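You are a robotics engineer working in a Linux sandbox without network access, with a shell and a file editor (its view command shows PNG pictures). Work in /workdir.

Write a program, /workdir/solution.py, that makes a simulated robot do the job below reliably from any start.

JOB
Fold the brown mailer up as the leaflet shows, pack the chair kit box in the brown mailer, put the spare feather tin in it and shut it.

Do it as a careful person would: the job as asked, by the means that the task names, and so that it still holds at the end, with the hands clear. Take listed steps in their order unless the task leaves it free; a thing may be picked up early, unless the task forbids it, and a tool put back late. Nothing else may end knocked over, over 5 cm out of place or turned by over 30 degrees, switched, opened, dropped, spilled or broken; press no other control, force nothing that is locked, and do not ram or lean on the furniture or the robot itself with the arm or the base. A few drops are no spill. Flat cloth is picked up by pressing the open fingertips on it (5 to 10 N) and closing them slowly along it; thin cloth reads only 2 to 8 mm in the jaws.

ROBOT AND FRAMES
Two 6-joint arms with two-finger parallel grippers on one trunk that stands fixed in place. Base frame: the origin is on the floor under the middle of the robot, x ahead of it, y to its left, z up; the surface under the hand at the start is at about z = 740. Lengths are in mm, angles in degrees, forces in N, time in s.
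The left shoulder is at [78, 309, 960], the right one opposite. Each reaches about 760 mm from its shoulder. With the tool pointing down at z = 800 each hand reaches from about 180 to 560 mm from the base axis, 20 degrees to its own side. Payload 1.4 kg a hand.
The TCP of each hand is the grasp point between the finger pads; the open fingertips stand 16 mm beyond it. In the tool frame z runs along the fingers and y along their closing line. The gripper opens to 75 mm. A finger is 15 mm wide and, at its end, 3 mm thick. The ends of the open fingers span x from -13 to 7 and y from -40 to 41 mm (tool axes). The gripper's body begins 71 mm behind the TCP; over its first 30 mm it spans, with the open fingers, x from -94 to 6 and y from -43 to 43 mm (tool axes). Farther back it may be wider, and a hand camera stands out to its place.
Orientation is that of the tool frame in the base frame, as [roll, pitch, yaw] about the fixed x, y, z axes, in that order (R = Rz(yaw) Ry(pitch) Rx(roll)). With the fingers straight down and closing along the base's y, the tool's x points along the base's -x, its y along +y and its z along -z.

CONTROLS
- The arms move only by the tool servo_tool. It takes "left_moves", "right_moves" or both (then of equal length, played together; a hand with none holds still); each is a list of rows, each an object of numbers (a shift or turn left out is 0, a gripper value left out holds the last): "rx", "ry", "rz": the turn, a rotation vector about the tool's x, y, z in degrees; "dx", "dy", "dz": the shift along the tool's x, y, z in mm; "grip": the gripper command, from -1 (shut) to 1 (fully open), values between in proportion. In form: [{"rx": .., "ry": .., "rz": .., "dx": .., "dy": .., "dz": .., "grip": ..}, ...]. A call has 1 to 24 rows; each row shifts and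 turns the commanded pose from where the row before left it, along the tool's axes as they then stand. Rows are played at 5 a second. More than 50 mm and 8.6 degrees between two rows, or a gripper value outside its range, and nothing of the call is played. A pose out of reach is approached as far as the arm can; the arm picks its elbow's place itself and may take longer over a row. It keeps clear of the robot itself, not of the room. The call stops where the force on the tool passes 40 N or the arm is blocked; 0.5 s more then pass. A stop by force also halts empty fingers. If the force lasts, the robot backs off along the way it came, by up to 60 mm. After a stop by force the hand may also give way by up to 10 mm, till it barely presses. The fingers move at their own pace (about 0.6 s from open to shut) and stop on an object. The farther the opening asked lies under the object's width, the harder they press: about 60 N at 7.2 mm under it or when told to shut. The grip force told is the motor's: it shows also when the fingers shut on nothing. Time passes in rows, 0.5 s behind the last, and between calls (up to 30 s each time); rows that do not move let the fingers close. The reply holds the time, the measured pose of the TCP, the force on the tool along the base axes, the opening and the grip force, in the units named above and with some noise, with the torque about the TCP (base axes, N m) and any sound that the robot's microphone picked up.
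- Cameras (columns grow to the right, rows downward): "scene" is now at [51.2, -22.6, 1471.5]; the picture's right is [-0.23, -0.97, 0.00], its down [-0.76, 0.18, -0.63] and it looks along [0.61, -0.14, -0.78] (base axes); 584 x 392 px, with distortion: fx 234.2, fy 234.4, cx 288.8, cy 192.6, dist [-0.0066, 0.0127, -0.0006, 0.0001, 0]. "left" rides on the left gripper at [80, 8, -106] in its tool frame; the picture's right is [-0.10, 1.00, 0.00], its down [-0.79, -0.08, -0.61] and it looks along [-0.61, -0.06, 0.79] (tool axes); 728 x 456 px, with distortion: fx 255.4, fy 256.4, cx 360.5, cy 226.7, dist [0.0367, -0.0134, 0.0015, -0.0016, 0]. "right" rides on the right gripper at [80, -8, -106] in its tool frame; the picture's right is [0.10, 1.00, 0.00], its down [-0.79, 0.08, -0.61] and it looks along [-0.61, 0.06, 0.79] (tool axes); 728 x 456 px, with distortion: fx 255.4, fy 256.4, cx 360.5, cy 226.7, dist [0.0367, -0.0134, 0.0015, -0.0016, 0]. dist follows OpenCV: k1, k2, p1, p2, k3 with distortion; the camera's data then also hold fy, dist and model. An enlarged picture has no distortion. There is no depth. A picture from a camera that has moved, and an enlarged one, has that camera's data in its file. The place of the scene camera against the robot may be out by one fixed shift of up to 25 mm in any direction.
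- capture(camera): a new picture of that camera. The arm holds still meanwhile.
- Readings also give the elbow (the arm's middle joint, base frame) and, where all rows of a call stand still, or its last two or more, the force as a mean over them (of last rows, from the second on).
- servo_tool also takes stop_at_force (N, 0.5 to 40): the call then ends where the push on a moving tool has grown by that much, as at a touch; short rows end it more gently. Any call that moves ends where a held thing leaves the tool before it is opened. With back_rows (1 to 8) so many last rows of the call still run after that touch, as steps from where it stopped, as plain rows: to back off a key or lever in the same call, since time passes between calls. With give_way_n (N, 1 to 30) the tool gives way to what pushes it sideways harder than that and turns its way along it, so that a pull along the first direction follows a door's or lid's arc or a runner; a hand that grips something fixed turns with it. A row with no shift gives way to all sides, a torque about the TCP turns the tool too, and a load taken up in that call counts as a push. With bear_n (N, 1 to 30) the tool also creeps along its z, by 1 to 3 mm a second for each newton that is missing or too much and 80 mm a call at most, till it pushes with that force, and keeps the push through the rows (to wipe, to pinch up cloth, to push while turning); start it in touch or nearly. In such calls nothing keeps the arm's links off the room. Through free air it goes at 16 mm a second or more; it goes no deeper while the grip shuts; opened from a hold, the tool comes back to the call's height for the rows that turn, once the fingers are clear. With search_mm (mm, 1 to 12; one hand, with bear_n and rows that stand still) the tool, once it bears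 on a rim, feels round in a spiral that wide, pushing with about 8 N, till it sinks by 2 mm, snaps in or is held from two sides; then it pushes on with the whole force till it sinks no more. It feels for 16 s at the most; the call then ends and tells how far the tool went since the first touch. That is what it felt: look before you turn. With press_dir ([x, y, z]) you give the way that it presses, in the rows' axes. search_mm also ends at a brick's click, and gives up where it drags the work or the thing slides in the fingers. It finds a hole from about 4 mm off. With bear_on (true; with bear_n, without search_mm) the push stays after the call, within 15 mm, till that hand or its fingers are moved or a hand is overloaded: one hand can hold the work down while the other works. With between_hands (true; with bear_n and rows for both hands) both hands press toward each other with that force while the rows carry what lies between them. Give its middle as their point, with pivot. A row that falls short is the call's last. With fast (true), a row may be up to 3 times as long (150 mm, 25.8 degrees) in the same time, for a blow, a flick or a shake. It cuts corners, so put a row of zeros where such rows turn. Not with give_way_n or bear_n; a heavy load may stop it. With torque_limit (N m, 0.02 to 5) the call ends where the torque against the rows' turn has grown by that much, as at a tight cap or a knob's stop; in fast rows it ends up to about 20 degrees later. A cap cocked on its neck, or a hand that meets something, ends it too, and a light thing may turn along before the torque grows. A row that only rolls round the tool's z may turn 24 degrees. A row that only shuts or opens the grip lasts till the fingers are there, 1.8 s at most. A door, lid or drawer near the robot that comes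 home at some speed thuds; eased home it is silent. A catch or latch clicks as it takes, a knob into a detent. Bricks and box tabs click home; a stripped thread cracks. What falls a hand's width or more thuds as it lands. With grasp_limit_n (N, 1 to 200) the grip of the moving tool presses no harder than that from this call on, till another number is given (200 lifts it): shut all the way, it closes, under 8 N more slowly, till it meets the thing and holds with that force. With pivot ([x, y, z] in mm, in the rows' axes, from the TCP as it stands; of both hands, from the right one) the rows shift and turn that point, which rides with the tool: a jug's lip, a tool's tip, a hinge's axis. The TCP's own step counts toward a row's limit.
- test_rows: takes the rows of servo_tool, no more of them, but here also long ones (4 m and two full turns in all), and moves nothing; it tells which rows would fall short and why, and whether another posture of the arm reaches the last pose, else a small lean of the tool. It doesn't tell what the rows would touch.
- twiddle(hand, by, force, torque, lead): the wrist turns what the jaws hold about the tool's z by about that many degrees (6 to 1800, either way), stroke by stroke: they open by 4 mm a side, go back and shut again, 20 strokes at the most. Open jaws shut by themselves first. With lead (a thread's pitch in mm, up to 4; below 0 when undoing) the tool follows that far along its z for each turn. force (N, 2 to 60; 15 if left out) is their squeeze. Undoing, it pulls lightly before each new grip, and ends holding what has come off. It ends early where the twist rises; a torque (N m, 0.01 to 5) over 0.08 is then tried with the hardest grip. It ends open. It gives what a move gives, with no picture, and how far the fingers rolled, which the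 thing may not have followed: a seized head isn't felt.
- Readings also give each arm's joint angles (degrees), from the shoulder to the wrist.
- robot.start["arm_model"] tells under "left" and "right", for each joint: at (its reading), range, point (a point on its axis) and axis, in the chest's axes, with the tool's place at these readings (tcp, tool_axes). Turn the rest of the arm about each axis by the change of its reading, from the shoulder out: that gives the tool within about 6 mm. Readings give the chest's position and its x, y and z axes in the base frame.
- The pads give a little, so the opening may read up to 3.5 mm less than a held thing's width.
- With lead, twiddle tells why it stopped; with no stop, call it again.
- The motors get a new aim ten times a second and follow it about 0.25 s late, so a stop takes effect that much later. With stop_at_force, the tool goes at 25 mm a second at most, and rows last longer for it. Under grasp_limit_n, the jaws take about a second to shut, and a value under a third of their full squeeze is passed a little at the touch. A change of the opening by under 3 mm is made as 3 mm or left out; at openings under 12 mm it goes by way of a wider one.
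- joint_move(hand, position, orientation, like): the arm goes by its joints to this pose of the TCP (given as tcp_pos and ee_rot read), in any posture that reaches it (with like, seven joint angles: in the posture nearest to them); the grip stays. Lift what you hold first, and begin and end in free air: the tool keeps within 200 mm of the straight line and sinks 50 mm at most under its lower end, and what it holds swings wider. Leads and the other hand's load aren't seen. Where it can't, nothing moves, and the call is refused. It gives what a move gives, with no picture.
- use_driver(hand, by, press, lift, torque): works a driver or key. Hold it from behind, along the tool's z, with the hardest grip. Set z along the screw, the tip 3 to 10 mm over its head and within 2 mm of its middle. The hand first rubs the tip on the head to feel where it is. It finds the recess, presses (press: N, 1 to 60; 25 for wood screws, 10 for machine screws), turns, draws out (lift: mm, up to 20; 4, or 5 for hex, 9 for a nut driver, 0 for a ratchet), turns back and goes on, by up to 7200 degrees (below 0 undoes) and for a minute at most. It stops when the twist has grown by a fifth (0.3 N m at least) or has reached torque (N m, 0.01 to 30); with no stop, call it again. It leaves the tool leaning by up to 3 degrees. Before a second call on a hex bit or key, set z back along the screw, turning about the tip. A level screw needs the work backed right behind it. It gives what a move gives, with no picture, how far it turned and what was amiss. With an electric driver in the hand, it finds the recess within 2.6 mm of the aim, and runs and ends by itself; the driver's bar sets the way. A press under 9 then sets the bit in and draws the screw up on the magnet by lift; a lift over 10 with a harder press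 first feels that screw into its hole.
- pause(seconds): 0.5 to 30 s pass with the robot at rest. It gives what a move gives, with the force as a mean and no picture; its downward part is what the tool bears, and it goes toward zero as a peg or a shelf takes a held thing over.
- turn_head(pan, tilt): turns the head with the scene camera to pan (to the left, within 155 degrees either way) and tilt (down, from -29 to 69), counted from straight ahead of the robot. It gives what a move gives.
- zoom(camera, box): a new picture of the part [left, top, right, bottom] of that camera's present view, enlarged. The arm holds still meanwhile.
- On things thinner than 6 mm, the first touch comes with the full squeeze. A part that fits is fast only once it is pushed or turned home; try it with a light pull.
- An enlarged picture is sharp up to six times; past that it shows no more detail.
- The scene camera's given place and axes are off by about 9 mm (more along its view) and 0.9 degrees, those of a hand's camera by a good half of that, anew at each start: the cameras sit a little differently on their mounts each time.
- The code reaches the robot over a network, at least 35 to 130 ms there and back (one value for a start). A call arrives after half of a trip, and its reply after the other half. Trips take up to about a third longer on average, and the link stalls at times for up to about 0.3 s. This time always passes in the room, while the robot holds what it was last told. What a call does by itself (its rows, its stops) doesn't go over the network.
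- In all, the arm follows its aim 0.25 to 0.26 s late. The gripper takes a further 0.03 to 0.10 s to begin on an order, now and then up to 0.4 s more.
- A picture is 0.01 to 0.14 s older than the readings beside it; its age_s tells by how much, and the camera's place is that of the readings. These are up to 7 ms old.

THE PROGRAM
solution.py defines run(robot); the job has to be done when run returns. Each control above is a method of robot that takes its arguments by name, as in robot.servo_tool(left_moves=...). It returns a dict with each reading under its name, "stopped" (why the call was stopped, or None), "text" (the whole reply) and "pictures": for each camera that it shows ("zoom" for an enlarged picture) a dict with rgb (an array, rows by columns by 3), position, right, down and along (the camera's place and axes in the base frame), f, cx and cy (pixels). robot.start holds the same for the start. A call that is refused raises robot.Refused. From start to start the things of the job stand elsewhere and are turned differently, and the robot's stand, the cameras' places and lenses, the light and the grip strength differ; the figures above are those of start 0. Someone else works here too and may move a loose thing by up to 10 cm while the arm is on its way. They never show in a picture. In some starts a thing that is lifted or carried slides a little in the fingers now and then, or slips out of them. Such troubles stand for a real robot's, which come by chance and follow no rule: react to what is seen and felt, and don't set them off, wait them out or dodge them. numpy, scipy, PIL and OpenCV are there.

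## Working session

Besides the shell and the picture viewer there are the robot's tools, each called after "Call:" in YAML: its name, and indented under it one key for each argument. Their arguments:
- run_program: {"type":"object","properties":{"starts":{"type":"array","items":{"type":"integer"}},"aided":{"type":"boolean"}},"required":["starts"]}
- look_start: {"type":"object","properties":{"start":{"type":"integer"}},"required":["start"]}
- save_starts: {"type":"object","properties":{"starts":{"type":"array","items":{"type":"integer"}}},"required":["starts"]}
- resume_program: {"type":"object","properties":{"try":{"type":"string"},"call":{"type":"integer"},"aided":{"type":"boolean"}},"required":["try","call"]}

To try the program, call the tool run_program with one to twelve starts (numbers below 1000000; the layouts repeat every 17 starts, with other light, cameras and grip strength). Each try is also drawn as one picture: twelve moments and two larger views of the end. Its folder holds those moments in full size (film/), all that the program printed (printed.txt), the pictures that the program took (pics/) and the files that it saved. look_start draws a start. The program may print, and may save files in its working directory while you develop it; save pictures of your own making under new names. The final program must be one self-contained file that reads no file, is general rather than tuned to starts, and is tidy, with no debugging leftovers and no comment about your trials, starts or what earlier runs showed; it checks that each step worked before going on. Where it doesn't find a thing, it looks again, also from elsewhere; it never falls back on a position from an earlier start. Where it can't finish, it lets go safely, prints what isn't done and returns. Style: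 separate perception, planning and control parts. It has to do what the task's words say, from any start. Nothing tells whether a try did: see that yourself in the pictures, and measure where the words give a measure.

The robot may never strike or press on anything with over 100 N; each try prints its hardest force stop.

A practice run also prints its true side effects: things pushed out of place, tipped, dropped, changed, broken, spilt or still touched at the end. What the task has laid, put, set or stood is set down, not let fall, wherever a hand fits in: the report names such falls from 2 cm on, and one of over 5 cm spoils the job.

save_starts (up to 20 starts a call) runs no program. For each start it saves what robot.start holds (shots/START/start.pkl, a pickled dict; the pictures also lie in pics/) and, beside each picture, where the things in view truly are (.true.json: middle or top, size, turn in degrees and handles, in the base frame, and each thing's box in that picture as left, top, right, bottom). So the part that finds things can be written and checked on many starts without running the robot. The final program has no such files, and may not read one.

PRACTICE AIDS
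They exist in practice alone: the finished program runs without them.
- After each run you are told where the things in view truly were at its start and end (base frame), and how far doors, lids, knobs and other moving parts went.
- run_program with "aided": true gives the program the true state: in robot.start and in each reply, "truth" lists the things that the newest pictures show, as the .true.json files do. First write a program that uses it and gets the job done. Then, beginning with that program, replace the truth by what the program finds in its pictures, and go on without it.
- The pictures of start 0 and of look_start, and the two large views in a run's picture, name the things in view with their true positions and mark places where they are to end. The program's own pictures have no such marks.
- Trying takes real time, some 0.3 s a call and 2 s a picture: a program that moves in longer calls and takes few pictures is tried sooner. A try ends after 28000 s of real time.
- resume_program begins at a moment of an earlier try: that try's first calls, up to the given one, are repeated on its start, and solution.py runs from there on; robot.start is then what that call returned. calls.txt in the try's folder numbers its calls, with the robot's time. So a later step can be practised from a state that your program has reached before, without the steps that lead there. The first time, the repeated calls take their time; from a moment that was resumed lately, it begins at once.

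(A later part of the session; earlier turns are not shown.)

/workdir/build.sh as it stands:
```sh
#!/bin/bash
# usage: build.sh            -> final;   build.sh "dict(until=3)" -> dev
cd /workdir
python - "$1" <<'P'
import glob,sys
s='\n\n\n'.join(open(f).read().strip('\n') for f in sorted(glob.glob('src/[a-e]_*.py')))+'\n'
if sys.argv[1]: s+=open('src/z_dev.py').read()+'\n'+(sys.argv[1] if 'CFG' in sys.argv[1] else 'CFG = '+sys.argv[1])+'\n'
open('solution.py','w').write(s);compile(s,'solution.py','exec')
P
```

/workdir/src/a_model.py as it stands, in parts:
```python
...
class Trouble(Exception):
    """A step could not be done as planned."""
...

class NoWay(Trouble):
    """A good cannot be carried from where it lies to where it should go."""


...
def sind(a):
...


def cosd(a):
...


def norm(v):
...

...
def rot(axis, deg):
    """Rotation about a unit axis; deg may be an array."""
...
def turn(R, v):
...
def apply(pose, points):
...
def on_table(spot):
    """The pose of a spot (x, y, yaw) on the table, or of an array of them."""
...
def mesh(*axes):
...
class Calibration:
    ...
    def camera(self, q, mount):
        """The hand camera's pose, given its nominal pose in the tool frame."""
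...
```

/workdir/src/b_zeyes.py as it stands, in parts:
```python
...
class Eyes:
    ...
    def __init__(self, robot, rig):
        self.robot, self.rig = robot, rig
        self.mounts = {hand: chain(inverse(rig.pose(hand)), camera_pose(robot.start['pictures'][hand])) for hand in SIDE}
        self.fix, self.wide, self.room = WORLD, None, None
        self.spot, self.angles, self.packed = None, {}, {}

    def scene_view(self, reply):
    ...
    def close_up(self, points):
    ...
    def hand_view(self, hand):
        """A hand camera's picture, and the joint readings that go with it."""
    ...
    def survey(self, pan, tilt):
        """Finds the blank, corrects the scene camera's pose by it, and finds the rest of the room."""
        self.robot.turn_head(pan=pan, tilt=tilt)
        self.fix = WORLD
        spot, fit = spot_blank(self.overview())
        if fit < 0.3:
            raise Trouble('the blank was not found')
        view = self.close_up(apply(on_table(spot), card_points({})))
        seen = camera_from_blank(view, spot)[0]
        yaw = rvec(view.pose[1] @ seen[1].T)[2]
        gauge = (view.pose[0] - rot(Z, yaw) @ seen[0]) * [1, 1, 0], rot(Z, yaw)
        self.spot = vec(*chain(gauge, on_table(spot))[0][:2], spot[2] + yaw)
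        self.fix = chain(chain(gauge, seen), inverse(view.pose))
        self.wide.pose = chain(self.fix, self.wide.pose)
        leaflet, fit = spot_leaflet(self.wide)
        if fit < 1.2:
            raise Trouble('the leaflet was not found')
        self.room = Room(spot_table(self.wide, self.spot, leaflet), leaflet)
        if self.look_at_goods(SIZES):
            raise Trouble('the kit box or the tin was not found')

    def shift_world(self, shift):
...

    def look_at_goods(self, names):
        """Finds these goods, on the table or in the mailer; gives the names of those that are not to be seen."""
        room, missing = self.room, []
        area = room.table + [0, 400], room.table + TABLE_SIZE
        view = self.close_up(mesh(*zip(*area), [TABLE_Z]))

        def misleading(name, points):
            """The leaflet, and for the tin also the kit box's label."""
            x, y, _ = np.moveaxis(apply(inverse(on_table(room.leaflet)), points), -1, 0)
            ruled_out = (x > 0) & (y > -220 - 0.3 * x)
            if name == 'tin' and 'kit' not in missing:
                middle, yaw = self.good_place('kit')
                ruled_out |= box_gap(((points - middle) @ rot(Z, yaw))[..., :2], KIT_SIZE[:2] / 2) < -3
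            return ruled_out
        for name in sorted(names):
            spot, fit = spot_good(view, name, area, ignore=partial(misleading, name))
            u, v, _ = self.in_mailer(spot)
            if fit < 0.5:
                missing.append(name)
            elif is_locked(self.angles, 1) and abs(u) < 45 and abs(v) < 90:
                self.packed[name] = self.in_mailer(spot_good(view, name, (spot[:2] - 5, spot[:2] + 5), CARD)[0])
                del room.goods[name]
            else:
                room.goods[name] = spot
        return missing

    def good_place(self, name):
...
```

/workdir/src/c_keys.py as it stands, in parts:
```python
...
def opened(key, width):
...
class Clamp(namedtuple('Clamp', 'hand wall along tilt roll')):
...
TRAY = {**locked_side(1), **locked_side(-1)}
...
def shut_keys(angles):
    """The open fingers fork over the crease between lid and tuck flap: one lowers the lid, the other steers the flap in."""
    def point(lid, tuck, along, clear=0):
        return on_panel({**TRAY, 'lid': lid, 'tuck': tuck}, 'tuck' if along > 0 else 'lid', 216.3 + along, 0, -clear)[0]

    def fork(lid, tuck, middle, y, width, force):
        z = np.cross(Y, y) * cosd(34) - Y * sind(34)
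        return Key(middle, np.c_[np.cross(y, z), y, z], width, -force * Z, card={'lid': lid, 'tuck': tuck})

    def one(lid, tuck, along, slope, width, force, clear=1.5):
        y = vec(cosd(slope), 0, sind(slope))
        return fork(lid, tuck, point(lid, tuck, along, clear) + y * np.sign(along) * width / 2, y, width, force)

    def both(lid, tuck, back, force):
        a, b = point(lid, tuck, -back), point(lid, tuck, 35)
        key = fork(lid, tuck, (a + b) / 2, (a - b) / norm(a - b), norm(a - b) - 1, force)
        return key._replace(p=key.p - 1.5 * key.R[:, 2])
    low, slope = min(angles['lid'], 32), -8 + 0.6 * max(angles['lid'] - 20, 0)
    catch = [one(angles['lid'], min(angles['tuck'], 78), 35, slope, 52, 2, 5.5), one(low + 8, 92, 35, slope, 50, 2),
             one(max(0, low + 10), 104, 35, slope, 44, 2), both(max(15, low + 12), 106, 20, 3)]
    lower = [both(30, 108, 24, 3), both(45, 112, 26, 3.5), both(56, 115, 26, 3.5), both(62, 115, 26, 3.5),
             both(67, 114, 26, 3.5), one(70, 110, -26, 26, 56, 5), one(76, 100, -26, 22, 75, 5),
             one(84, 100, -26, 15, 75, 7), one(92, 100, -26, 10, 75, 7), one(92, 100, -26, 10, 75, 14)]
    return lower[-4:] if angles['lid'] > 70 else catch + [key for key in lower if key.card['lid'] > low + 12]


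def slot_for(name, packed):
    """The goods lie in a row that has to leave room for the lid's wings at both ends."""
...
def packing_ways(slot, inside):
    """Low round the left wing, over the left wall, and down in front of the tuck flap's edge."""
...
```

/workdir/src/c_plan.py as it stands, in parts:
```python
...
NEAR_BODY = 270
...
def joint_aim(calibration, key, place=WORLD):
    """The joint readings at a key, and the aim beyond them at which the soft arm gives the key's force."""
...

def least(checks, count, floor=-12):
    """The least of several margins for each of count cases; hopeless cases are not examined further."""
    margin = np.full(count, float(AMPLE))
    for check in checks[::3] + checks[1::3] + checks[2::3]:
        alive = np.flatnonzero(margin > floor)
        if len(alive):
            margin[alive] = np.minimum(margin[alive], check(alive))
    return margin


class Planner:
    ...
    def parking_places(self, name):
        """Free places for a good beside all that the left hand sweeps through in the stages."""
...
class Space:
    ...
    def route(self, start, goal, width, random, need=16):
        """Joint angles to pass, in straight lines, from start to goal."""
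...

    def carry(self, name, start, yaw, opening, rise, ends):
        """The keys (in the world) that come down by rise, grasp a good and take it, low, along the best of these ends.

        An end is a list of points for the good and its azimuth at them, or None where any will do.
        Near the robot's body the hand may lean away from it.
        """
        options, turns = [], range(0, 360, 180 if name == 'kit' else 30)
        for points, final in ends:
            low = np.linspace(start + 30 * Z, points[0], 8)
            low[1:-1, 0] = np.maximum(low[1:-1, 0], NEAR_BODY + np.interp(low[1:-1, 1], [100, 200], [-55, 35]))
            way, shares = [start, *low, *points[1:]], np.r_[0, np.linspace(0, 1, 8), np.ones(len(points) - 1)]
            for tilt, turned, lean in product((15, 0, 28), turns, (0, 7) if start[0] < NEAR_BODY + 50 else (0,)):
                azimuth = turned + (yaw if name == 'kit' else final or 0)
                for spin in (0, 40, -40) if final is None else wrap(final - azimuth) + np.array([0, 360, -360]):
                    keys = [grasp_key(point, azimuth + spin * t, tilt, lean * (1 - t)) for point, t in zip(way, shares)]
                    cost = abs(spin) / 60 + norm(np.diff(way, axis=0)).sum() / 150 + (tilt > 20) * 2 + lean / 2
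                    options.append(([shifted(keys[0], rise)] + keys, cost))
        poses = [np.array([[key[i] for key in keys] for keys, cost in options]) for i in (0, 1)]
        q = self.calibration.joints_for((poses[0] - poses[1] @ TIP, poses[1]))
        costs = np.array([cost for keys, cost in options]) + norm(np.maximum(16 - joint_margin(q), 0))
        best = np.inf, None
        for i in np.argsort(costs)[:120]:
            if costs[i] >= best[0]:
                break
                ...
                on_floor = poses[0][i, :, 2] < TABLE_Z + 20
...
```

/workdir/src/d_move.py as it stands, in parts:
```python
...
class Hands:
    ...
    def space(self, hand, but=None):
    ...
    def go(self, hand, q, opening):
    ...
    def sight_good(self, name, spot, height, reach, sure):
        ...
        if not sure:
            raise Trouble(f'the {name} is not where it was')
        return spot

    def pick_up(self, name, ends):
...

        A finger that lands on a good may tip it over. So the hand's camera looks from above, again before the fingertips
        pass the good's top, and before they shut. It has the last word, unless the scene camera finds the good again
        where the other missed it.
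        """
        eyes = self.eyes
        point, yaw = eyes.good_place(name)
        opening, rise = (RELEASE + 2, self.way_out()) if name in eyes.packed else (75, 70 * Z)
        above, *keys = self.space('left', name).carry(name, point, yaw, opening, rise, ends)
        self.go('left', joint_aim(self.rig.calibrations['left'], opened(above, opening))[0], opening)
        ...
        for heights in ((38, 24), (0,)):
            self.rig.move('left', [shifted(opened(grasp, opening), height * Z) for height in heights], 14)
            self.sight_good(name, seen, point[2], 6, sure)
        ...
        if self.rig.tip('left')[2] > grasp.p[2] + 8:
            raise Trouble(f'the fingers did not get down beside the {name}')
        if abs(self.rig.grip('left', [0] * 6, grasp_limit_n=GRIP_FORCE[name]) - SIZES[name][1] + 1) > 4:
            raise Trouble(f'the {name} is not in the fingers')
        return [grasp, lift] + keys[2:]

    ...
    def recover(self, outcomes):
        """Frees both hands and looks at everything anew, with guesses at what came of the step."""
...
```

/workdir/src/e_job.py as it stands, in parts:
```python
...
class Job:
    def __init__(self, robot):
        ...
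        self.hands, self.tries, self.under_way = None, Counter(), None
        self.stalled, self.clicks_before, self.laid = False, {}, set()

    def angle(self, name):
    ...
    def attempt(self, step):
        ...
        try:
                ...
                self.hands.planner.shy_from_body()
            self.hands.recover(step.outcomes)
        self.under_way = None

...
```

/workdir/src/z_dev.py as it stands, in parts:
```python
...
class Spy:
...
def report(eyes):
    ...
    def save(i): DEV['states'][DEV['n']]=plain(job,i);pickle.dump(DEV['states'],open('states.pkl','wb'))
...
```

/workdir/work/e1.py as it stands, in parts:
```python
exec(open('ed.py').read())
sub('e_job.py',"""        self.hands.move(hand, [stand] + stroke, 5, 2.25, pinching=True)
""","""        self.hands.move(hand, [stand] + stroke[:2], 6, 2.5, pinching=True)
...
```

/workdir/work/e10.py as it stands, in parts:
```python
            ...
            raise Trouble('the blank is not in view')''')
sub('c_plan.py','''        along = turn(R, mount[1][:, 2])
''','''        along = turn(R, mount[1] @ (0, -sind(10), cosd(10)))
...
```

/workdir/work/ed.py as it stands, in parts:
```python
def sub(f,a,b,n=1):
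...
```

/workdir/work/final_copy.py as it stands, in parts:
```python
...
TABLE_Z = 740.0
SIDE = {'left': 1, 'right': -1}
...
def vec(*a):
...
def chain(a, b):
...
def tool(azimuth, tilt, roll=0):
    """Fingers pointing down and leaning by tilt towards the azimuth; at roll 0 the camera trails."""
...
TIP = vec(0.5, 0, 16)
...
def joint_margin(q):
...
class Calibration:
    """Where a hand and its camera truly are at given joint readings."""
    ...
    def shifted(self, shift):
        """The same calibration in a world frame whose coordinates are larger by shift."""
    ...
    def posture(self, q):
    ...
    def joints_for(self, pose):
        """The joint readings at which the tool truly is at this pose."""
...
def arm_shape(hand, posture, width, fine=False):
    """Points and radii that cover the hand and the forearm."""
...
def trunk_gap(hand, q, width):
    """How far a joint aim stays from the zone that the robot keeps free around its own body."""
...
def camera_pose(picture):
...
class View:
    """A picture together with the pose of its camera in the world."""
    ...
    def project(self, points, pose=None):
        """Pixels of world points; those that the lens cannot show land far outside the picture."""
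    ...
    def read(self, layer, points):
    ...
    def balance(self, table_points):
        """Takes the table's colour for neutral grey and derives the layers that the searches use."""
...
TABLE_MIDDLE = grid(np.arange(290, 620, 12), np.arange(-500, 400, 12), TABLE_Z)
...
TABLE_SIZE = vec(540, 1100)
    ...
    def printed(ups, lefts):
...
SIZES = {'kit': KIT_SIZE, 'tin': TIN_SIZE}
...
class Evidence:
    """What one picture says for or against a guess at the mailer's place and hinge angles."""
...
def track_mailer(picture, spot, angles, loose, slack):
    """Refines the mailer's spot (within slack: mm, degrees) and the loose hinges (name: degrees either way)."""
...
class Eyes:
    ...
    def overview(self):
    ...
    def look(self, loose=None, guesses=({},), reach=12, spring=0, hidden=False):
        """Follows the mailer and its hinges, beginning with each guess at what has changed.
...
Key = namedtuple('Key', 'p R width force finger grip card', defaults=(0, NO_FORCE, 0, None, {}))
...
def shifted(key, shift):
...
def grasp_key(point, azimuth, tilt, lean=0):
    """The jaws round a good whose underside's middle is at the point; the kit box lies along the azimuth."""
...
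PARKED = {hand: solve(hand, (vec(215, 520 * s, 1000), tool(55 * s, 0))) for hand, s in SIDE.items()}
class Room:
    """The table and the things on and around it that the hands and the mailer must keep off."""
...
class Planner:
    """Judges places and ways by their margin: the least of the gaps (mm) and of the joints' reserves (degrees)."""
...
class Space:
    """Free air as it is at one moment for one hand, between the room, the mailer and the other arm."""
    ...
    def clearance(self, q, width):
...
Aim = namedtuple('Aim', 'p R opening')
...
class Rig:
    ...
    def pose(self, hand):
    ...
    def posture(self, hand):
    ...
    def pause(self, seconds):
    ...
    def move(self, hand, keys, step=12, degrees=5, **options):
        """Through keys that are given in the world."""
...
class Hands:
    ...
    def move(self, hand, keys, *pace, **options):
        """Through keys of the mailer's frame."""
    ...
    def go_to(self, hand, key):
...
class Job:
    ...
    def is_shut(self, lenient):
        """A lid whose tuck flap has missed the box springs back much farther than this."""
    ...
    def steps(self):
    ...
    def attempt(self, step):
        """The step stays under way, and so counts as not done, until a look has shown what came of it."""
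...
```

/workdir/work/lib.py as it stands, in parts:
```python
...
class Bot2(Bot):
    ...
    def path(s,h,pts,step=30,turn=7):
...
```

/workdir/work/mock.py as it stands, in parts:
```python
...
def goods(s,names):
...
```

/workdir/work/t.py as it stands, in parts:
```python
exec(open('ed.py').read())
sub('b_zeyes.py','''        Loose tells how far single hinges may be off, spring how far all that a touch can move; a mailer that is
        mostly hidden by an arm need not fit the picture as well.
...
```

```bash
cd /workdir; ./build.sh; cd work; cat > q1.py <<'E'
import sys,glob,json,pickle,types
sys.path.insert(0,'/workdir')
src='\n\n\n'.join(open(f).read() for f in sorted(glob.glob('/workdir/src/[a-e]_*.py')))
exec(src)
from PIL import Image
np.set_printoptions(precision=1,suppress=True,linewidth=170)
def pic(run,n):
    j=json.load(open(f'/workdir/runs/{run}/pics/{n}.json'));j['rgb']=np.array(Image.open(f'/workdir/runs/{run}/pics/{n}.png').convert('RGB'));return j
def states(run): return pickle.load(open(f'/workdir/runs/{run}/states.pkl','rb'))
def planner_of(S):
    room=Room(*S['room'][:2]);room.goods=dict(S['room'][2]);cal={k:Calibration(k,v) for k,v in S['cal'].items()};return Planner(cal,room)
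E
cat > q2.py <<'E'
exec(open('q1.py').read())
SS=states('145_start242');print({k:v['index'] for k,v in SS.items()});S=[v for v in SS.values() if v['index']==15][0]
print(S['spot'],{k:round(v) for k,v in S['angles'].items() if k in('lid','tuck','back') or k[0]=='wing'})
for n,g in (('378_zoom',{}),('379_zoom',{}),('381_zoom',{}),('392_zoom',dict(lid=53,tuck=40)),('402_zoom',dict(lid=53,tuck=40)),('442_zoom',dict(lid=53,tuck=40))):
    p=pic('144_start242',n);v=View(p,chain(S['fix'],camera_pose(p))).balance(TABLE_MIDDLE)
    ev=Evidence(v,[],S['room'][0]);sp=track_mailer(ev,S['spot'],{**S['angles'],**g},{},(110,20)).spot
    t=track_mailer(ev,sp,{**S['angles'],**g},{'lid':20,'tuck':25,'back':5,('wing',1):15,('wing',-1):15},(12,4))
    print(n,t.spot,'%.2f'%t.fit,{k:round(v) for k,v in t.angles.items() if k in('lid','tuck','back') or k[0]=='wing'})
E
python q2.py; sed -n '/^33[0-9] /,/^35[0-2] /p' ../runs/144_start242/calls.txt | tr '\n' ';'; echo; ls ../runs/144_start242/film; tail -14 ../runs/145_start242/dev.txt | cut -c1-150; grep -n "^def tool" -A5 ../src/*.py | cut -d- -f3-; grep -h "good.*tin" ../runs/145_start236/dev.txt | tail -9
```

```text
{8: 0, 39: 1, 66: 2, 84: 2, 93: 2, 101: 2, 114: 3, 162: 4, 175: 5, 182: 6, 208: 7, 227: 8, 237: 9, 260: 10, 269: 11, 294: 12, 311: 13, 324: 14, 342: 15, 357: 99}
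[354.  -68.6  17. ] {'back': 89, 'lid': -22, 'tuck': 68, ('wing', 1): 101, ('wing', -1): 101}
378_zoom [352.6 -71.6  17.3] 0.41 {'back': 90, 'lid': -25, 'tuck': 69, ('wing', 1): 101, ('wing', -1): 102}
379_zoom [353.2 -71.4  17.2] 0.44 {'back': 90, 'lid': -24, 'tuck': 68, ('wing', 1): 101, ('wing', -1): 104}
381_zoom [352.6 -70.8  17. ] 0.42 {'back': 90, 'lid': -25, 'tuck': 68, ('wing', 1): 102, ('wing', -1): 102}
392_zoom [366.2 -66.4  14.7] 0.44 {'back': 91, 'lid': 52, 'tuck': 59, ('wing', 1): 100, ('wing', -1): 102}
402_zoom [390.1 -67.   14.4] 0.39 {'back': 91, 'lid': 54, 'tuck': 56, ('wing', 1): 100, ('wing', -1): 100}
442_zoom [436.5 -67.8  15.4] 0.44 {'back': 90, 'lid': 55, 'tuck': 57, ('wing', 1): 97, ('wing', -1): 101}
330 769.1 s zoom;331 773.5 s servo_tool;332 773.6 s zoom;333 779.4 s servo_tool;334 781.6 s servo_tool;335 782.4 s servo_tool;336 787.7 s servo_tool;337 788.8 s servo_tool;338 793.4 s pause;339 796.6 s servo_tool;340 797.4 s joint_move;341 801.8 s servo_tool;342 801.9 s zoom;343 803.5 s capture;344 803.9 s zoom;345 809.9 s servo_tool;346 810.0 s zoom;347 816.3 s servo_tool;348 820.1 s servo_tool;349 824.7 s pause;350 827.9 s servo_tool;
00_0s.png
01_32s.png
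02_84s.png
03_123s.png
04_180s.png
05_301s.png
06_422s.png
07_662s.png
08_782s.png
09_836s.png
10_863s.png
11_942s.png
  343 let_go l 13 tip [-54 52 84] lead [-0 -1 3] 0.3 F [1 -0 -1] w 30.2
  344 park l 2 tip [-51 77 150] lead [-1 0 3] 0.3 F [1 -4 0] w 30.2
  345 park l 17 tip [37 620 245] lead [-2 1 4] 0.2 F [4 2 1] w 30.2
  346 park r 17 tip [-254 -388 243] lead [-1 -1 0] 0.5 F [1 -2 0] w 0.0
 look 347 0.39:149 [354 -69 17] e[-0.5 -1.4 -0.7] fr90? ba89? li-22? tu68? lfe90? lbe90? lo90? lt90? li90? lw101? rfe90 rbe90? ro90 rt90 ri90 rw101?
  349 approach l 19 tip [99 -1 218] lead [-1 1 1] 0.6 F [-6 7 -2] w 52.2
 look 350 0.40:152 [354 -69 17] e[-0.5 -1.4 -0.7] fr90? ba89 li-22 tu68 lfe90? lbe90 lo90 lt90(93) li90(86) lw101 rfe90? rbe90 ro90? rt90 ri90 rw101
 MOVED 352 chair kit box [356 -91 754] [3 0 0]
 MOVED 352 spare feather tin [336 -15 753] [2 1 -1]
  353 shut_lid l 52 tip [-49 8 59] lead [-26 47 -54] 12.4 F [-3 3 19] w 75.0
  355 shut_lid l 13 tip [-56 1 127] lead [-2 -1 5] 0.9 F [-1 2 -1] w 74.8
  356 park l 19 tip [37 622 247] lead [-2 0 1] 0.2 F [-2 -2 -4] w 74.8
 look 357 0.39:124/0.16:47/0.04:11/0.01:2/0.03:-9 [357 -70 17] e[-0.5 -1.3 -0.1] fr90? ba89? li86? tu88? lfe90? lbe90? lo90? lt90? li90? lw101? rfe90 
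END 357 822.8 real 908 [357 -70 17] e[-0.5 -1.3 -0.1] fr90? ba89? li86? tu88? lfe90? lbe90? lo90? lt90? li90? lw101? rfe90 rbe90? ro90 rt90 ri90 rw101
../src/a_model.py:127:def tool(azimuth, tilt, roll=0):
    """Fingers pointing down and leaning by tilt towards the azimuth; at roll 0 the camera trails."""
    return rot(Z, azimuth) @ rot(Y, 180 - tilt) @ rot(Z, roll)


# ---------------------------------------------------------------- arms
 good 329 tin [196 94 0] 0.88 e[1.8 0.3 0 ]
 good 331 tin [196 94 0] 0.41 e[1.8 0.8 0 ]
 good 333 tin [187 99 0] 0.25 e[-7.2 5.3 0 ]
 good 338 tin [199 92 0] 0.83 e[4.3 -1.2 0 ]
 good 340 tin [197 94 0] 0.90 e[2.3 0.3 0 ]
 good 342 tin [198 95 0] 0.47 e[3.8 1.8 0 ]
 good 344 tin [199 94 0] 0.15 e[4.8 0.3 0 ]
 good 355 tin [332 -41 0] 0.95 e[1.3 -1.7 0 ]
 good 355 tin [331 -41 0] 0.95 e[-0.2 -1.7 0 ]
```

```bash
cd /workdir/work; cat > q3.py <<'E'
exec(open('q1.py').read())
S=[v for v in states('145_start236').values() if v['index']==12][0];P=planner_of(S)
other=arm_shape('right',P.calibrations['right'].posture(PARKED['right']),75,True)
sp=Space(P,'left',S['spot'],S['angles'],other,[]);cal=P.calibrations['left']
print(S['spot'],S['room'])
ways=list(product(range(0,360,15),(-42,-35,-28,-15,0,15,28,35,42),(0,7,14)))
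for y in (0,100,200,300):
  for x in (120,135,150,165,180,195):
    ks=[grasp_key(vec(x,y,TABLE_Z),*w) for w in ways];p,R=np.array([k.p for k in ks]),np.array([k.R for k in ks])
    q=cal.joints_for((p-R@TIP,R));m=np.min([joint_margin(q),trunk_gap('left',q,62)],0);ok=np.flatnonzero(m>2)
    c=sp.clearance(q[ok],62)+10 if len(ok) else np.zeros(0);s=np.minimum(m[ok],c);o=np.argsort(-s)[:3]
    print(x,y,(s>2).sum(),[(ways[ok[i]],round(s[i])) for i in o if s[i]>2])
E
python q3.py
```

```text
[361.  -85.8  29.9] (array([ 107.3, -650.4]), array([420.3, 191.6,   2. ]), {'tin': array([198.8,  92.1,   0. ])})
120 0 0 []
135 0 0 []
150 0 0 []
165 0 8 [((0, -15, 14), 9), ((0, -15, 7), 8), ((15, -35, 0), 6)]
180 0 21 [((0, 0, 7), 10), ((345, -15, 7), 9), ((0, 0, 14), 9)]
195 0 48 [((0, 15, 14), 14), ((45, -15, 14), 10), ((345, 0, 14), 10)]
120 100 0 []
135 100 0 []
150 100 0 []
165 100 7 [((0, -15, 7), 10), ((15, -28, 14), 6), ((345, -15, 14), 4)]
180 100 24 [((0, 0, 14), 18), ((0, -15, 0), 15), ((345, -15, 7), 14)]
195 100 55 [((0, 0, 7), 19), ((345, 0, 14), 18), ((345, 0, 7), 18)]
120 200 0 []
135 200 0 []
150 200 5 [((0, -28, 14), 9), ((0, -35, 0), 8), ((0, -28, 7), 6)]
165 200 21 [((0, -28, 7), 16), ((0, -15, 14), 15), ((0, -28, 0), 13)]
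180 200 47 [((0, -15, 14), 20), ((0, 0, 14), 20), ((345, -15, 14), 18)]
195 200 67 [((0, 0, 14), 22), ((0, -15, 14), 20), ((345, 0, 14), 20)]
120 300 0 []
135 300 1 [((0, -35, 7), 2)]
150 300 7 [((0, -28, 14), 9), ((0, -35, 0), 9), ((0, -28, 7), 7)]
165 300 22 [((0, -28, 7), 16), ((0, -15, 14), 16), ((0, -28, 0), 13)]
180 300 41 [((0, -15, 14), 20), ((15, -15, 14), 18), ((345, -15, 14), 18)]
195 300 70 [((0, -15, 14), 20), ((345, 0, 14), 18), ((15, -15, 14), 18)]
```

```bash
cd /workdir/runs; python - <<'E'
import glob,collections
c=collections.defaultdict(list)
for d in sorted(glob.glob('13[569]_start*')+glob.glob('14[124]_start*')):
    if 'and shut' not in open(d+'/printed.txt').read(): continue
    L=[l.split() for l in open(d+'/calls.txt')];i=max(i for i,l in enumerate(L) if l[3]=='pause');j=max(k for k in range(i) if L[k][3]=='zoom')
    c[i-j-1].append((d,[round(float(L[k][1])-float(L[k-1][1]),1) for k in range(j+1,i)]))
for k,v in c.items(): print(k,len(v),v[:9] if k!=3 else v[:2])
E
grep -h -B3 -A2 "shut_lid" 13[0-4]_start*/dev.txt 12[0-9]_start*/dev.txt 2>/dev/null | grep "left the tool" | cut -c1-110 | sed 's/>> [0-9]*//' | sort | uniq -c | head; grep -n "def seat_keys" -A5 ../src/c_keys.py | cut -d- -f2-; grep -n "'tuck'" ../src/a_model.py | head -4; sed -n 134,142p ../src/d_move.py; sed -n 150,160p ../src/d_move.py; tail -75 144_start236/calls.txt | head -28 | cut -d' ' -f1,4 | tr '\n' ';'; echo; tail -48 144_start240/calls.txt | head -20 | cut -d' ' -f1,4 | tr '\n' ';'
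```

```text
3 41 [('135_start182', [5.9, 5.4, 1.5]), ('135_start184', [6.1, 5.3, 1.9])]
4 13 [('135_start183', [6.6, 3.0, 0.8, 5.3]), ('135_start187', [6.4, 2.8, 0.7, 5.4]), ('135_start190', [5.9, 2.7, 0.8, 5.2]), ('135_start192', [6.5, 2.7, 0.8, 5.4]), ('136_start201', [6.5, 2.8, 0.8, 5.0]), ('139_start167', [6.4, 2.7, 0.8, 5.4]), ('139_start207', [6.3, 2.7, 1.3, 5.3]), ('139_start210', [5.9, 2.6, 0.8, 5.1]), ('141_start213', [6.5, 2.4, 0.8, 5.3])]
7 2 [('136_start197', [6.0, 1.8, 1.0, 1.3, 0.8, 5.4, 1.6]), ('142_start229', [5.8, 1.6, 0.9, 2.5, 0.7, 5.3, 0.8])]
5 9 [('139_start168', [5.8, 2.1, 1.3, 5.3, 1.2]), ('139_start211', [6.0, 2.2, 0.8, 5.4, 0.8]), ('141_start212', [6.7, 2.5, 1.4, 5.4, 0.9]), ('141_start214', [6.0, 1.7, 0.9, 5.4, 1.1]), ('141_start217', [6.0, 2.4, 0.8, 5.3, 1.2]), ('141_start219', [6.5, 2.5, 0.9, 5.4, 0.8]), ('142_start233', [6.4, 2.5, 1.4, 5.4, 0.8]), ('142_start235', [6.0, 1.7, 0.8, 5.4, 1.6]), ('144_start241', [5.9, 2.2, 0.9, 5.4, 1.2])]
      1   stopped in row 1 (left hand): the held thing left the tool; the commanded pose is now the measured one
      1   stopped in row 10 (left hand): the held thing left the tool; the commanded pose is now the measured on
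      2   stopped in row 4 (left hand): the held thing left the tool; the commanded pose is now the measured one
      1   stopped in row 5 (left hand): the held thing left the tool; the commanded pose is now the measured one
      2   stopped in row 7 (left hand): the held thing left the tool; the commanded pose is now the measured one
      5   stopped in row 8 (left hand): the held thing left the tool; the commanded pose is now the measured one
      4   stopped in row 9 (left hand): the held thing left the tool; the commanded pose is now the measured one
277:def seat_keys(s):
    """The fingertips on top of a locked wall, to press its tab all the way into the slot: at its inner edge, or farther out."""
    return [Key(vec(-6, s * v, WALL + 5), side_tool(s, 0, 26), 0, -12 * Z) for v in (97.5, 100)]


# ---------------------------------------------------------------- the lid and the goods
318:        'tuck': Panel(mirrored([(216.3, 87.2), (251.8, 87.2), (260.8, 85.4), (268.5, 80.4), (273.5, 72.8), (275.3, 63.9)]),
346:    + PANELS['wing', 1].outline[1:] + [(216.3, 92.3)] + PANELS['tuck'].outline[:6]
373:    creased = angles.get('tuck', 0) > 10 or abs(angles.get('lid', 0)) > 8
375:    lid = dict.fromkeys(('lid', 'tuck'), reach if creased else reach / 5)
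class Hands:
    """What all steps need: ways through free air, a hold on the mailer, and putting it and the goods where they suit."""

    def __init__(self, rig, eyes):
        self.rig, self.eyes = rig, eyes
        self.planner = Planner(rig.calibrations, eyes.room)
        self.random = np.random.default_rng(0)
        self.hold, self.missed_at = None, np.inf

    def space(self, hand, but=None):
        goods = [name for name in self.eyes.room.goods if name != but]
        return Space(self.planner, hand, self.eyes.spot, self.eyes.angles, self.rig.shape(OTHER[hand]), goods)

    def go(self, hand, q, opening):
        start = solve(hand, self.rig.aims[hand][:2])
        self.rig.travel(hand, self.space(hand).route(start, q, max(opening, self.rig.width(hand)), self.random), opening)

    def go_to(self, hand, key):
        self.go(hand, joint_aim(self.rig.calibrations[hand], placed(key, self.eyes.spot))[0], key.width)

330 capture;331 servo_tool;332 zoom;333 servo_tool;334 zoom;335 zoom;336 servo_tool;337 capture;338 servo_tool;339 capture;340 servo_tool;341 capture;342 servo_tool;343 servo_tool;344 zoom;345 servo_tool;346 zoom;347 zoom;348 servo_tool;349 capture;350 servo_tool;351 zoom;352 servo_tool;353 zoom;354 zoom;355 servo_tool;356 capture;357 servo_tool;
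250 zoom;251 servo_tool;252 capture;253 servo_tool;254 capture;255 servo_tool;256 zoom;257 servo_tool;258 zoom;259 zoom;260 servo_tool;261 capture;262 servo_tool;263 capture;264 servo_tool;265 capture;266 servo_tool;267 servo_tool;268 zoom;269 servo_tool;
```

```bash
cd /workdir/work; cp -r ../src src_v141; cat ed.py; grep -n "^X, Y\|^class .*Trouble\|^class Trouble" -A1 ../src/*.py | cut -d- -f3- ; cat > e20.py <<'E'
exec(open('ed.py').read())
sub('b_zeyes.py',"""        self.spot, self.angles, self.packed = None, {}, {}
""","""        self.spot, self.angles, self.packed, self.unseen = None, {}, {}, set()
""")
sub('b_zeyes.py',"""        if self.look_at_goods(SIZES):
""","""        self.look_at_goods(SIZES)
        if self.unseen:
""")
sub('b_zeyes.py',"""    def look_at_goods(self, names):
        \"\"\"Finds these goods, on the table or in the mailer; gives the names of those that are not to be seen.\"\"\"
        room, missing = self.room, []
        area = room.table + [0, 400], room.table + TABLE_SIZE
        view = self.close_up(mesh(*zip(*area), [TABLE_Z]))
""","""    def look_at_goods(self, names, hand=None):
        \"\"\"Finds these goods, on the table or in the mailer, and notes those that the scene's or this hand's camera misses.\"\"\"
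        room = self.room
        area = room.table + [0, 400], room.table + TABLE_SIZE
        view = self.hand_view(hand)[0] if hand else self.close_up(mesh(*zip(*area), [TABLE_Z]))
        self.unseen -= set(names)
""")
sub('b_zeyes.py',"'kit' not in missing","'kit' not in self.unseen")
sub('b_zeyes.py',"missing.append(name)","self.unseen.add(name)")
sub('b_zeyes.py',"""                room.goods[name] = spot
        return missing
""","""                room.goods[name] = spot
""")
sub('c_plan.py',"""def least(""","""def upward(point):
    \"\"\"The way up from a good, per millimetre of height; next to the robot's plate it slants away from that.\"\"\"
    return vec(max(0, 205 - point[0]) / 70, 0, 1)


def least(""")
sub('c_plan.py',"""    def carry(self, name, start""","""    def lookouts(self, mount, spot, random):
        \"\"\"Some joint angles from which the hand's camera looks back at a spot, against the scene camera's view.\"\"\"
        n = 4000
        R = rot(Z, random.uniform(-180, 180, n)) @ rot(Y, 180 - random.uniform(0, 45, n)) @ rot(Z, random.uniform(-180, 180, n))
        along = turn(R, mount[1] @ (0, -sind(22), cosd(22)))
        target = on_table(spot)[0] + random.uniform([-70, -60, 0], [20, 60, 0], (n, 3))
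        p = target - along * random.uniform(220, 320, (n, 1)) - R @ mount[0]
        q = self.calibration.joints_for((p, R))
        slant = np.where((joint_margin(q) > 8) & (p[:, 2] > TABLE_Z + 75) & (along[:, 2] < -0.5), along[:, 0], 0)
        q = q[np.argsort(slant)[:min(150, (slant < -0.3).sum())]]
        chosen = []
        for candidate in q[self.clearance(q, 75) > 22]:
            if all(np.abs(candidate - other).max() > 35 for other in chosen):
                chosen.append(candidate)
        return chosen[:4]

    def carry(self, name, start""")
sub('c_plan.py',"""        for points, final in ends:
            low = np.linspace(start + 30 * Z, points[0], 8)
""","""        slants = list(product((15, 0, 28), (0, 7) if start[0] < NEAR_BODY + 50 else (0,)))
        if upward(start)[0] > 0:
            slants += [(0, 14), *product((-15, -28), (0, 7, 14))]
        for points, final in ends:
            low = np.linspace(start + 30 * upward(start), points[0], 8)
""")
sub('c_plan.py',"""            for tilt, turned, lean in product((15, 0, 28), turns, (0, 7) if start[0] < NEAR_BODY + 50 else (0,)):
""","""            for (tilt, lean), turned in product(slants, turns):
""")
sub('c_plan.py',"""        best = np.inf, None
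        for i in np.argsort(costs)[:120]:
""","""        costs[trunk_gap('left', q[:, 1], opening) <= 3] = np.inf
        best = np.inf, None
        for i in np.argsort(costs)[:120]:
""")
sub('d_move.py',"""            raise Trouble(f'the {name} is not where it was')
        return spot
""","""            raise Missed(f'the {name} is not where it was')
        return spot

    def seek(self, name):
        \"\"\"The hand's camera looks for a good that something hides from the scene camera.\"\"\"
        for q in self.space('left').lookouts(self.eyes.mounts['left'], self.eyes.room.goods[name], self.random):
            self.go('left', q, 75)
            self.eyes.look_at_goods([name], 'left')
            if name not in self.eyes.unseen:
                return
        raise Trouble(f'the {name} was not found')
""")
sub('d_move.py',"""It has the last word, unless the scene camera finds the good again
        where the other missed it.
        \"\"\"
        eyes = self.eyes
""","""It has the last word, unless the good has since been found again
        just where it was missed.
        \"\"\"
        eyes = self.eyes
        if name in eyes.unseen:
            self.seek(name)
""")
sub('d_move.py',"(75, 70 * Z)\n        above","(75, 70 * upward(point))\n        above")
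sub('d_move.py',"opened(grasp, opening), height * Z)","opened(grasp, opening), height * upward(point))")
sub('d_move.py',"raise Trouble(f'the fingers did not get down","raise Missed(f'the fingers did not get down")
sub('d_move.py',"raise Trouble(f'the {name} is not in the fingers')","raise Missed(f'the {name} is not in the fingers')")
sub('a_model.py',"class NoWay(Trouble):","class Missed(Trouble):\n    \"\"\"A good was not where the hand went for it.\"\"\"\n\n\nclass NoWay(Trouble):")
sub('e_job.py',"""        self.stalled, self.clicks_before, self.laid = False, {}, set()
""","""        self.stalled, self.clicks_before, self.laid, self.free_misses = False, {}, set(), 8
""")
sub('e_job.py',"""            self.hands.recover(step.outcomes)
""","""            if isinstance(trouble, Missed) and self.free_misses:
                self.free_misses -= 1
                self.tries[step.title] -= 1
            self.hands.recover(step.outcomes)
""")
sub('c_keys.py',"""    low, slope = min(angles['lid'], 32), -8 + 0.6 * max(angles['lid'] - 20, 0)
""","""
    def by_edge(lid, tuck, back, force, clear=0):
        a, b = point(lid, tuck, -back, clear), point(lid, tuck, 59) - vec(2 * clear, 0, 9)
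        y, width = (a - b) / norm(a - b), min(75, norm(a - b) - 1)
        return fork(lid, tuck, b + y * width / 2, y, width, force)
    low, slope = min(angles['lid'], 32), -8 + 0.6 * max(angles['lid'] - 20, 0)
""")
sub('c_keys.py',"""    lower = [both(30,""","""    if angles['lid'] > 40:
        # So far down, a push on the flap's face would only lower the lid or slide the mailer.
        lid, tuck = angles['lid'], min(angles['tuck'], 78)
        catch = [by_edge(lid, tuck, 16, 0, 3), by_edge(lid, tuck + 3, 17, 1), by_edge(lid - 3, max(78, tuck + 8), 18, 1),
                 by_edge(44, 94, 19, 1), by_edge(40, 108, 20, 1), both(40, 112, 24, 2)]
    lower = [both(30,""")
E
python e20.py; cd ..; ./build.sh; cd work; cat > q4.py <<'E'
exec(open('q1.py').read())
import time
S=[v for v in states('145_start236').values() if v['index']==12][0];P=planner_of(S)
other=arm_shape('right',P.calibrations['right'].posture(PARKED['right']),75,True)
rnd=np.random.default_rng(0)
for y in (40,100,200,300):
  o=[]
  for x in (152,160,168,178,190,200):
    P.room.goods['tin']=vec(x,y,0);sp=Space(P,'left',S['spot'],S['angles'],other,[]);pt=vec(x,y,TABLE_Z);t=time.time();r=''
    ways=packing_ways(slot_for('tin',S['packed']),False)
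    for tag,ends in (('p',[(apply(on_table(S['spot']),w),S['spot'][2]-90) for w in ways]),('s',[([p+30*Z,p-2*Z],None) for p in P.parking_places('tin')])):
        try:
            k=sp.carry('tin',pt,0,75,70*upward(pt),ends);q=joint_aim(P.calibrations['left'],opened(k[0],75))[0];sp.route(PARKED['left'],q,75,rnd);r=tag;break
        except Trouble as e: r='-' if isinstance(e,NoWay) else 'R'
    L=sp.lookouts(S['mounts']['left'],vec(x+35,y,0),rnd)
    o.append('%d:%s %.0fs L%d'%(x,r,time.time()-t,len(L)))
  print(y,o,[P.calibrations['left'].camera(q,S['mounts']['left'])[0].round() for q in L][:2])
for k in shut_keys({**S['angles'],'lid':52,'tuck':59})[:9]: print(k.card,k.p.round(),round(k.width),round(np.degrees(np.arcsin(k.R[2,1]))))
E
python q4.py
```

```text
def sub(f,a,b,n=1):
    f='/workdir/src/'+f;s=open(f).read();assert s.count(a)>=1,('missing',a[:60]);assert n==0 or s.count(a)==1,('many',a[:60]);open(f,'w').write(s.replace(a,b))
../src/a_model.py:24:X, Y, Z = np.eye(3)
WORLD = np.zeros(3), np.eye(3)

../src/a_model.py:31:class Trouble(Exception):
    """A step could not be done as planned."""

../src/a_model.py:35:class TooNear(Trouble):
    """The robot would not go where it was told, because of its own body."""

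../src/a_model.py:39:class NoWay(Trouble):
    """A good cannot be carried from where it lies to where it should go."""
40 ['152:- 12s L3', '160:- 8s L4', '168:- 8s L4', '178:p 3s L4', '190:p 3s L4', '200:p 4s L4'] [array([337., 152., 893.]), array([341., 115., 926.])]
100 ['152:- 8s L4', '160:- 8s L4', '168:s 8s L4', '178:p 3s L3', '190:s 8s L4', '200:p 3s L4'] [array([379., 103., 974.]), array([329., 118., 974.])]
200 ['152:- 8s L4', '160:- 8s L4', '168:s 8s L4', '178:s 7s L4', '190:p 3s L4', '200:p 3s L4'] [array([348., 286., 901.]), array([346., 307., 929.])]
300 ['152:- 7s L4', '160:- 7s L4', '168:- 7s L4', '178:- 7s L4', '190:s 7s L4', '200:s 8s L4'] [array([364., 339., 888.]), array([354., 351., 926.])]
{'lid': 52, 'tuck': 59} [-51.   0. 111.] 75 15
{'lid': 52, 'tuck': 62} [-46.   0. 109.] 71 17
{'lid': 49, 'tuck': 78} [-39.   0. 106.] 69 27
{'lid': 44, 'tuck': 94} [-29.   0. 107.] 66 35
{'lid': 40, 'tuck': 108} [-20.   0. 108.] 63 42
{'lid': 40, 'tuck': 112} [-12.   1. 121.] 36 19
{'lid': 45, 'tuck': 112} [-15.   1. 115.] 36 22
{'lid': 56, 'tuck': 115} [-23.   1. 101.] 35 35
{'lid': 62, 'tuck': 115} [-26.   1.  93.] 35 41
```

```bash
cd /workdir/work; cat > e21.py <<'E'
exec(open('ed.py').read())
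sub('c_keys.py',"""        a, b = point(lid, tuck, -back, clear), point(lid, tuck, 59) - vec(2 * clear, 0, 9)
""","""        a, b = point(lid, tuck, -back, clear), point(lid, tuck, 59) + vec(3 - 2.5 * clear, 0, -11)
""")
sub('c_keys.py',"""        catch = [by_edge(lid, tuck, 16, 0, 3), by_edge(lid, tuck + 3, 17, 1), by_edge(lid - 3, max(78, tuck + 8), 18, 1),
                 by_edge(44, 94, 19, 1), by_edge(40, 108, 20, 1), both(40, 112, 24, 2)]
""","""        catch = [by_edge(lid, tuck, 16, 0, 3), by_edge(lid, tuck + 3, 20, 1), by_edge(lid - 3, max(78, tuck + 8), 26, 1),
                 by_edge(44, 94, 34, 1), by_edge(40, 108, 42, 1), both(40, 112, 24, 2)]
""")
E
python e21.py; cat > t_flap.py <<'E'
def fresh(job):
    job.rig.pause(0.5)
    for h in SIDE: job.rig.aims[h]=Aim(*job.rig.pose(h),job.rig.width(h))
    job.rig.adrift.update(SIDE);job.eyes.overview()
def test(job):
    fresh(job);e=job.eyes;e.spot=vec(366,-66,14.7);e.angles.update(lid=52,tuck=59);job.tries['shut the lid']=1
    e.look({'lid':10,'tuck':15})
    for _ in range(2):
        job.attempt(job.steps()[-1])
        if job.is_shut(0): break
    print(report(e))
CFG=dict(resume=('145_start242',342),test=test)
E
cd ..; ./build.sh "$(cat work/t_flap.py)"; cd work; python - <<'E'
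exec(open('q1.py').read())
for k in shut_keys({**TRAY,'lid':52,'tuck':59})[:8]: print(k.card,k.p.round(),round(k.width),round(np.degrees(np.arcsin(k.R[2,1]))))
E
```

```text
{'lid': 52, 'tuck': 59} [-50.   0. 111.] 75 17
{'lid': 52, 'tuck': 62} [-43.   0. 107.] 71 17
{'lid': 49, 'tuck': 78} [-35.   0. 103.] 71 23
{'lid': 44, 'tuck': 94} [-23.   0. 101.] 68 25
{'lid': 40, 'tuck': 108} [-12.   0.  98.] 63 26
{'lid': 40, 'tuck': 112} [-12.   1. 121.] 36 19
{'lid': 45, 'tuck': 112} [-15.   1. 115.] 36 22
{'lid': 56, 'tuck': 115} [-23.   1. 101.] 35 35
```

Call:
resume_program:
  try: "144_start242"
  call: 342
  aided: true

```text
start 242: the program ran to its end; ended at 869 s after 24 calls; force stops 0; side effects: none; picture: runs/146_start242/film.png
truly, at the start (base frame, mm): brown mailer middle [349.0, -184.0, 741.0], turned -112.0 degrees; chair kit box middle [295.0, 55.0, 751.0], turned 150.0 degrees; brown mailer inside top [353.0, -185.0, 743.0], turned -112.0 degrees; spare feather tin middle [256.0, 201.0, 749.0], turned 142.0 degrees; brown mailer front wall middle [272.0, -153.0, 741.0], turned to 0.0 degrees (shut 90.0, open 0.0); brown mailer left front ear middle [318.0, -39.0, 741.0], turned to -0.0 degrees (shut 90.0, open 0.0); brown mailer right front ear middle [227.0, -267.0, 741.0], turned to -0.0 degrees (shut 90.0, open 0.0); brown mailer right outer wall middle [299.0, -310.0, 741.0], turned to -0.0 degrees (shut 90.0, open 0.0); brown mailer back wall middle [428.0, -215.0, 741.0], turned to -0.0 degrees (shut 90.0, open 0.0); brown mailer left outer wall middle [400.0, -57.0, 741.0], turned to -0.0 degrees (shut 90.0, open 0.0); brown mailer left wall top middle [413.0, -24.0, 741.0], turned to -0.0 degrees (shut 90.0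, open 0.0); brown mailer right wall top middle [286.0, -343.0, 741.0], turned to -0.0 degrees (shut 90.0, open 0.0); brown mailer left inner wall middle [426.0, 8.0, 741.0], turned to -0.0 degrees (shut 90.0, open 0.0); brown mailer right back ear middle [381.0, -328.0, 741.0], turned to 0.0 degrees (shut 90.0, open 0.0); brown mailer left back ear middle [471.0, -100.0, 741.0], turned to 0.0 degrees (shut 90.0, open 0.0); brown mailer right inner wall middle [273.0, -376.0, 741.0], turned to -0.0 degrees (shut 90.0, open 0.0)
truly, at the end (base frame, mm): brown mailer middle [390.0, -62.0, 741.0], turned -73.0 degrees; chair kit box middle [396.0, -87.0, 754.0], turned 107.0 degrees; brown mailer inside top [394.0, -61.0, 743.0], turned -73.0 degrees; spare feather tin middle [368.0, -5.0, 752.0], turned -174.0 degrees; brown mailer right front ear middle [393.0, -166.0, 772.0], turned to 89.5 degrees (shut 90.0, open 0.0)
truly, parts that move: brown mailer front wall turns from 90 (shut) to 0 (open) degrees: 0 at the start, 0 to 136.1 on the way, 90.9 at the end; brown mailer left front ear turns from 90 (shut) to 0 (open) degrees: -0 at the start, -2.1 to 152.3 on the way, 89.5 at the end; brown mailer right front ear turns from 90 (shut) to 0 (open) degrees: -0 at the start, -2.1 to 149 on the way, 89.5 at the end; brown mailer right outer wall turns from 90 (shut) to 0 (open) degrees: -0 at the start, -0 to 90.4 on the way, 89.6 at the end; brown mailer back wall turns from 90 (shut) to 0 (open) degrees: -0 at the start, -0 to 160 on the way, 91.2 at the end; brown mailer left outer wall turns from 90 (shut) to 0 (open) degrees: -0 at the start, -0.1 to 90.4 on the way, 89.6 at the end; brown mailer left wall top turns from 90 (shut) to 0 (open) degrees: -0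 at the start, -0 to 98.7 on the way, 92.2 at the end; brown mailer right wall top turns from 90 (shut) to 0 (open) degrees: -0 at the start, -0.1 to 98.1 on the way, 89.4 at the end
15 15 [389. -67.  18.] e[-1.3 -1.1 -0. ] fr90? ba89? li57? tu62? lfe90? lbe90? lo90? lt90? li90? lw101? rfe90 rbe90? ro90? rt90? ri90? rw101?
```

```bash
cd /workdir/work; cat > t_flap2.py <<'E'
from PIL import Image, ImageDraw
def fresh(job):
    job.rig.pause(0.5)
    for h in SIDE: job.rig.aims[h]=Aim(*job.rig.pose(h),job.rig.width(h))
    job.rig.adrift.update(SIDE);job.eyes.overview()
SHOTS=[]
def shot(job,label):
    e=job.eyes;v,q=e.hand_view('right');px=v.project(apply(on_table(e.spot),np.array([[-20,0,85.]])))[0]
    im=Image.fromarray(np.uint8(v.picture['rgb'][...,:3])).crop((px[0]-110,px[1]-90,px[0]+110,px[1]+70)).resize((385,280),Image.LANCZOS)
    ImageDraw.Draw(im).text((3,3),label+' w%.0f g%.0f'%(job.rig.width('left'),job.rig.reading['left_gripper_force']),fill=(255,255,0));SHOTS.append(im)
    o=Image.new('RGB',(385*4,280*((len(SHOTS)+3)//4)))
    for i,s in enumerate(SHOTS): o.paste(s,(385*(i%4),280*(i//4)))
    o.save('side.png')
def watch(job):
    job.hands.go_to('right',Key(vec(-60,-185,40),tool(75,55),75))
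def test(job):
    fresh(job);e=job.eyes;e.spot=vec(366,-66,14.7);e.angles.update(lid=52,tuck=59);job.tries['shut the lid']=1
    e.look({'lid':10,'tuck':15});watch(job)
    stroke=shut_keys(e.angles);h=job.hands
    h.go_to('left',shifted(stroke[0],35*Z));prev=shifted(stroke[0],35*Z)
    for k in stroke[:12]:
        h.move('left',[prev,k],7,4,pinching=True,grasp_limit_n=15);prev=k;shot(job,str(k.card))
CFG=dict(resume=('145_start242',342),test=test)
E
cd ..; ./build.sh "$(cat work/t_flap2.py)"
```

```text
(no output)
```

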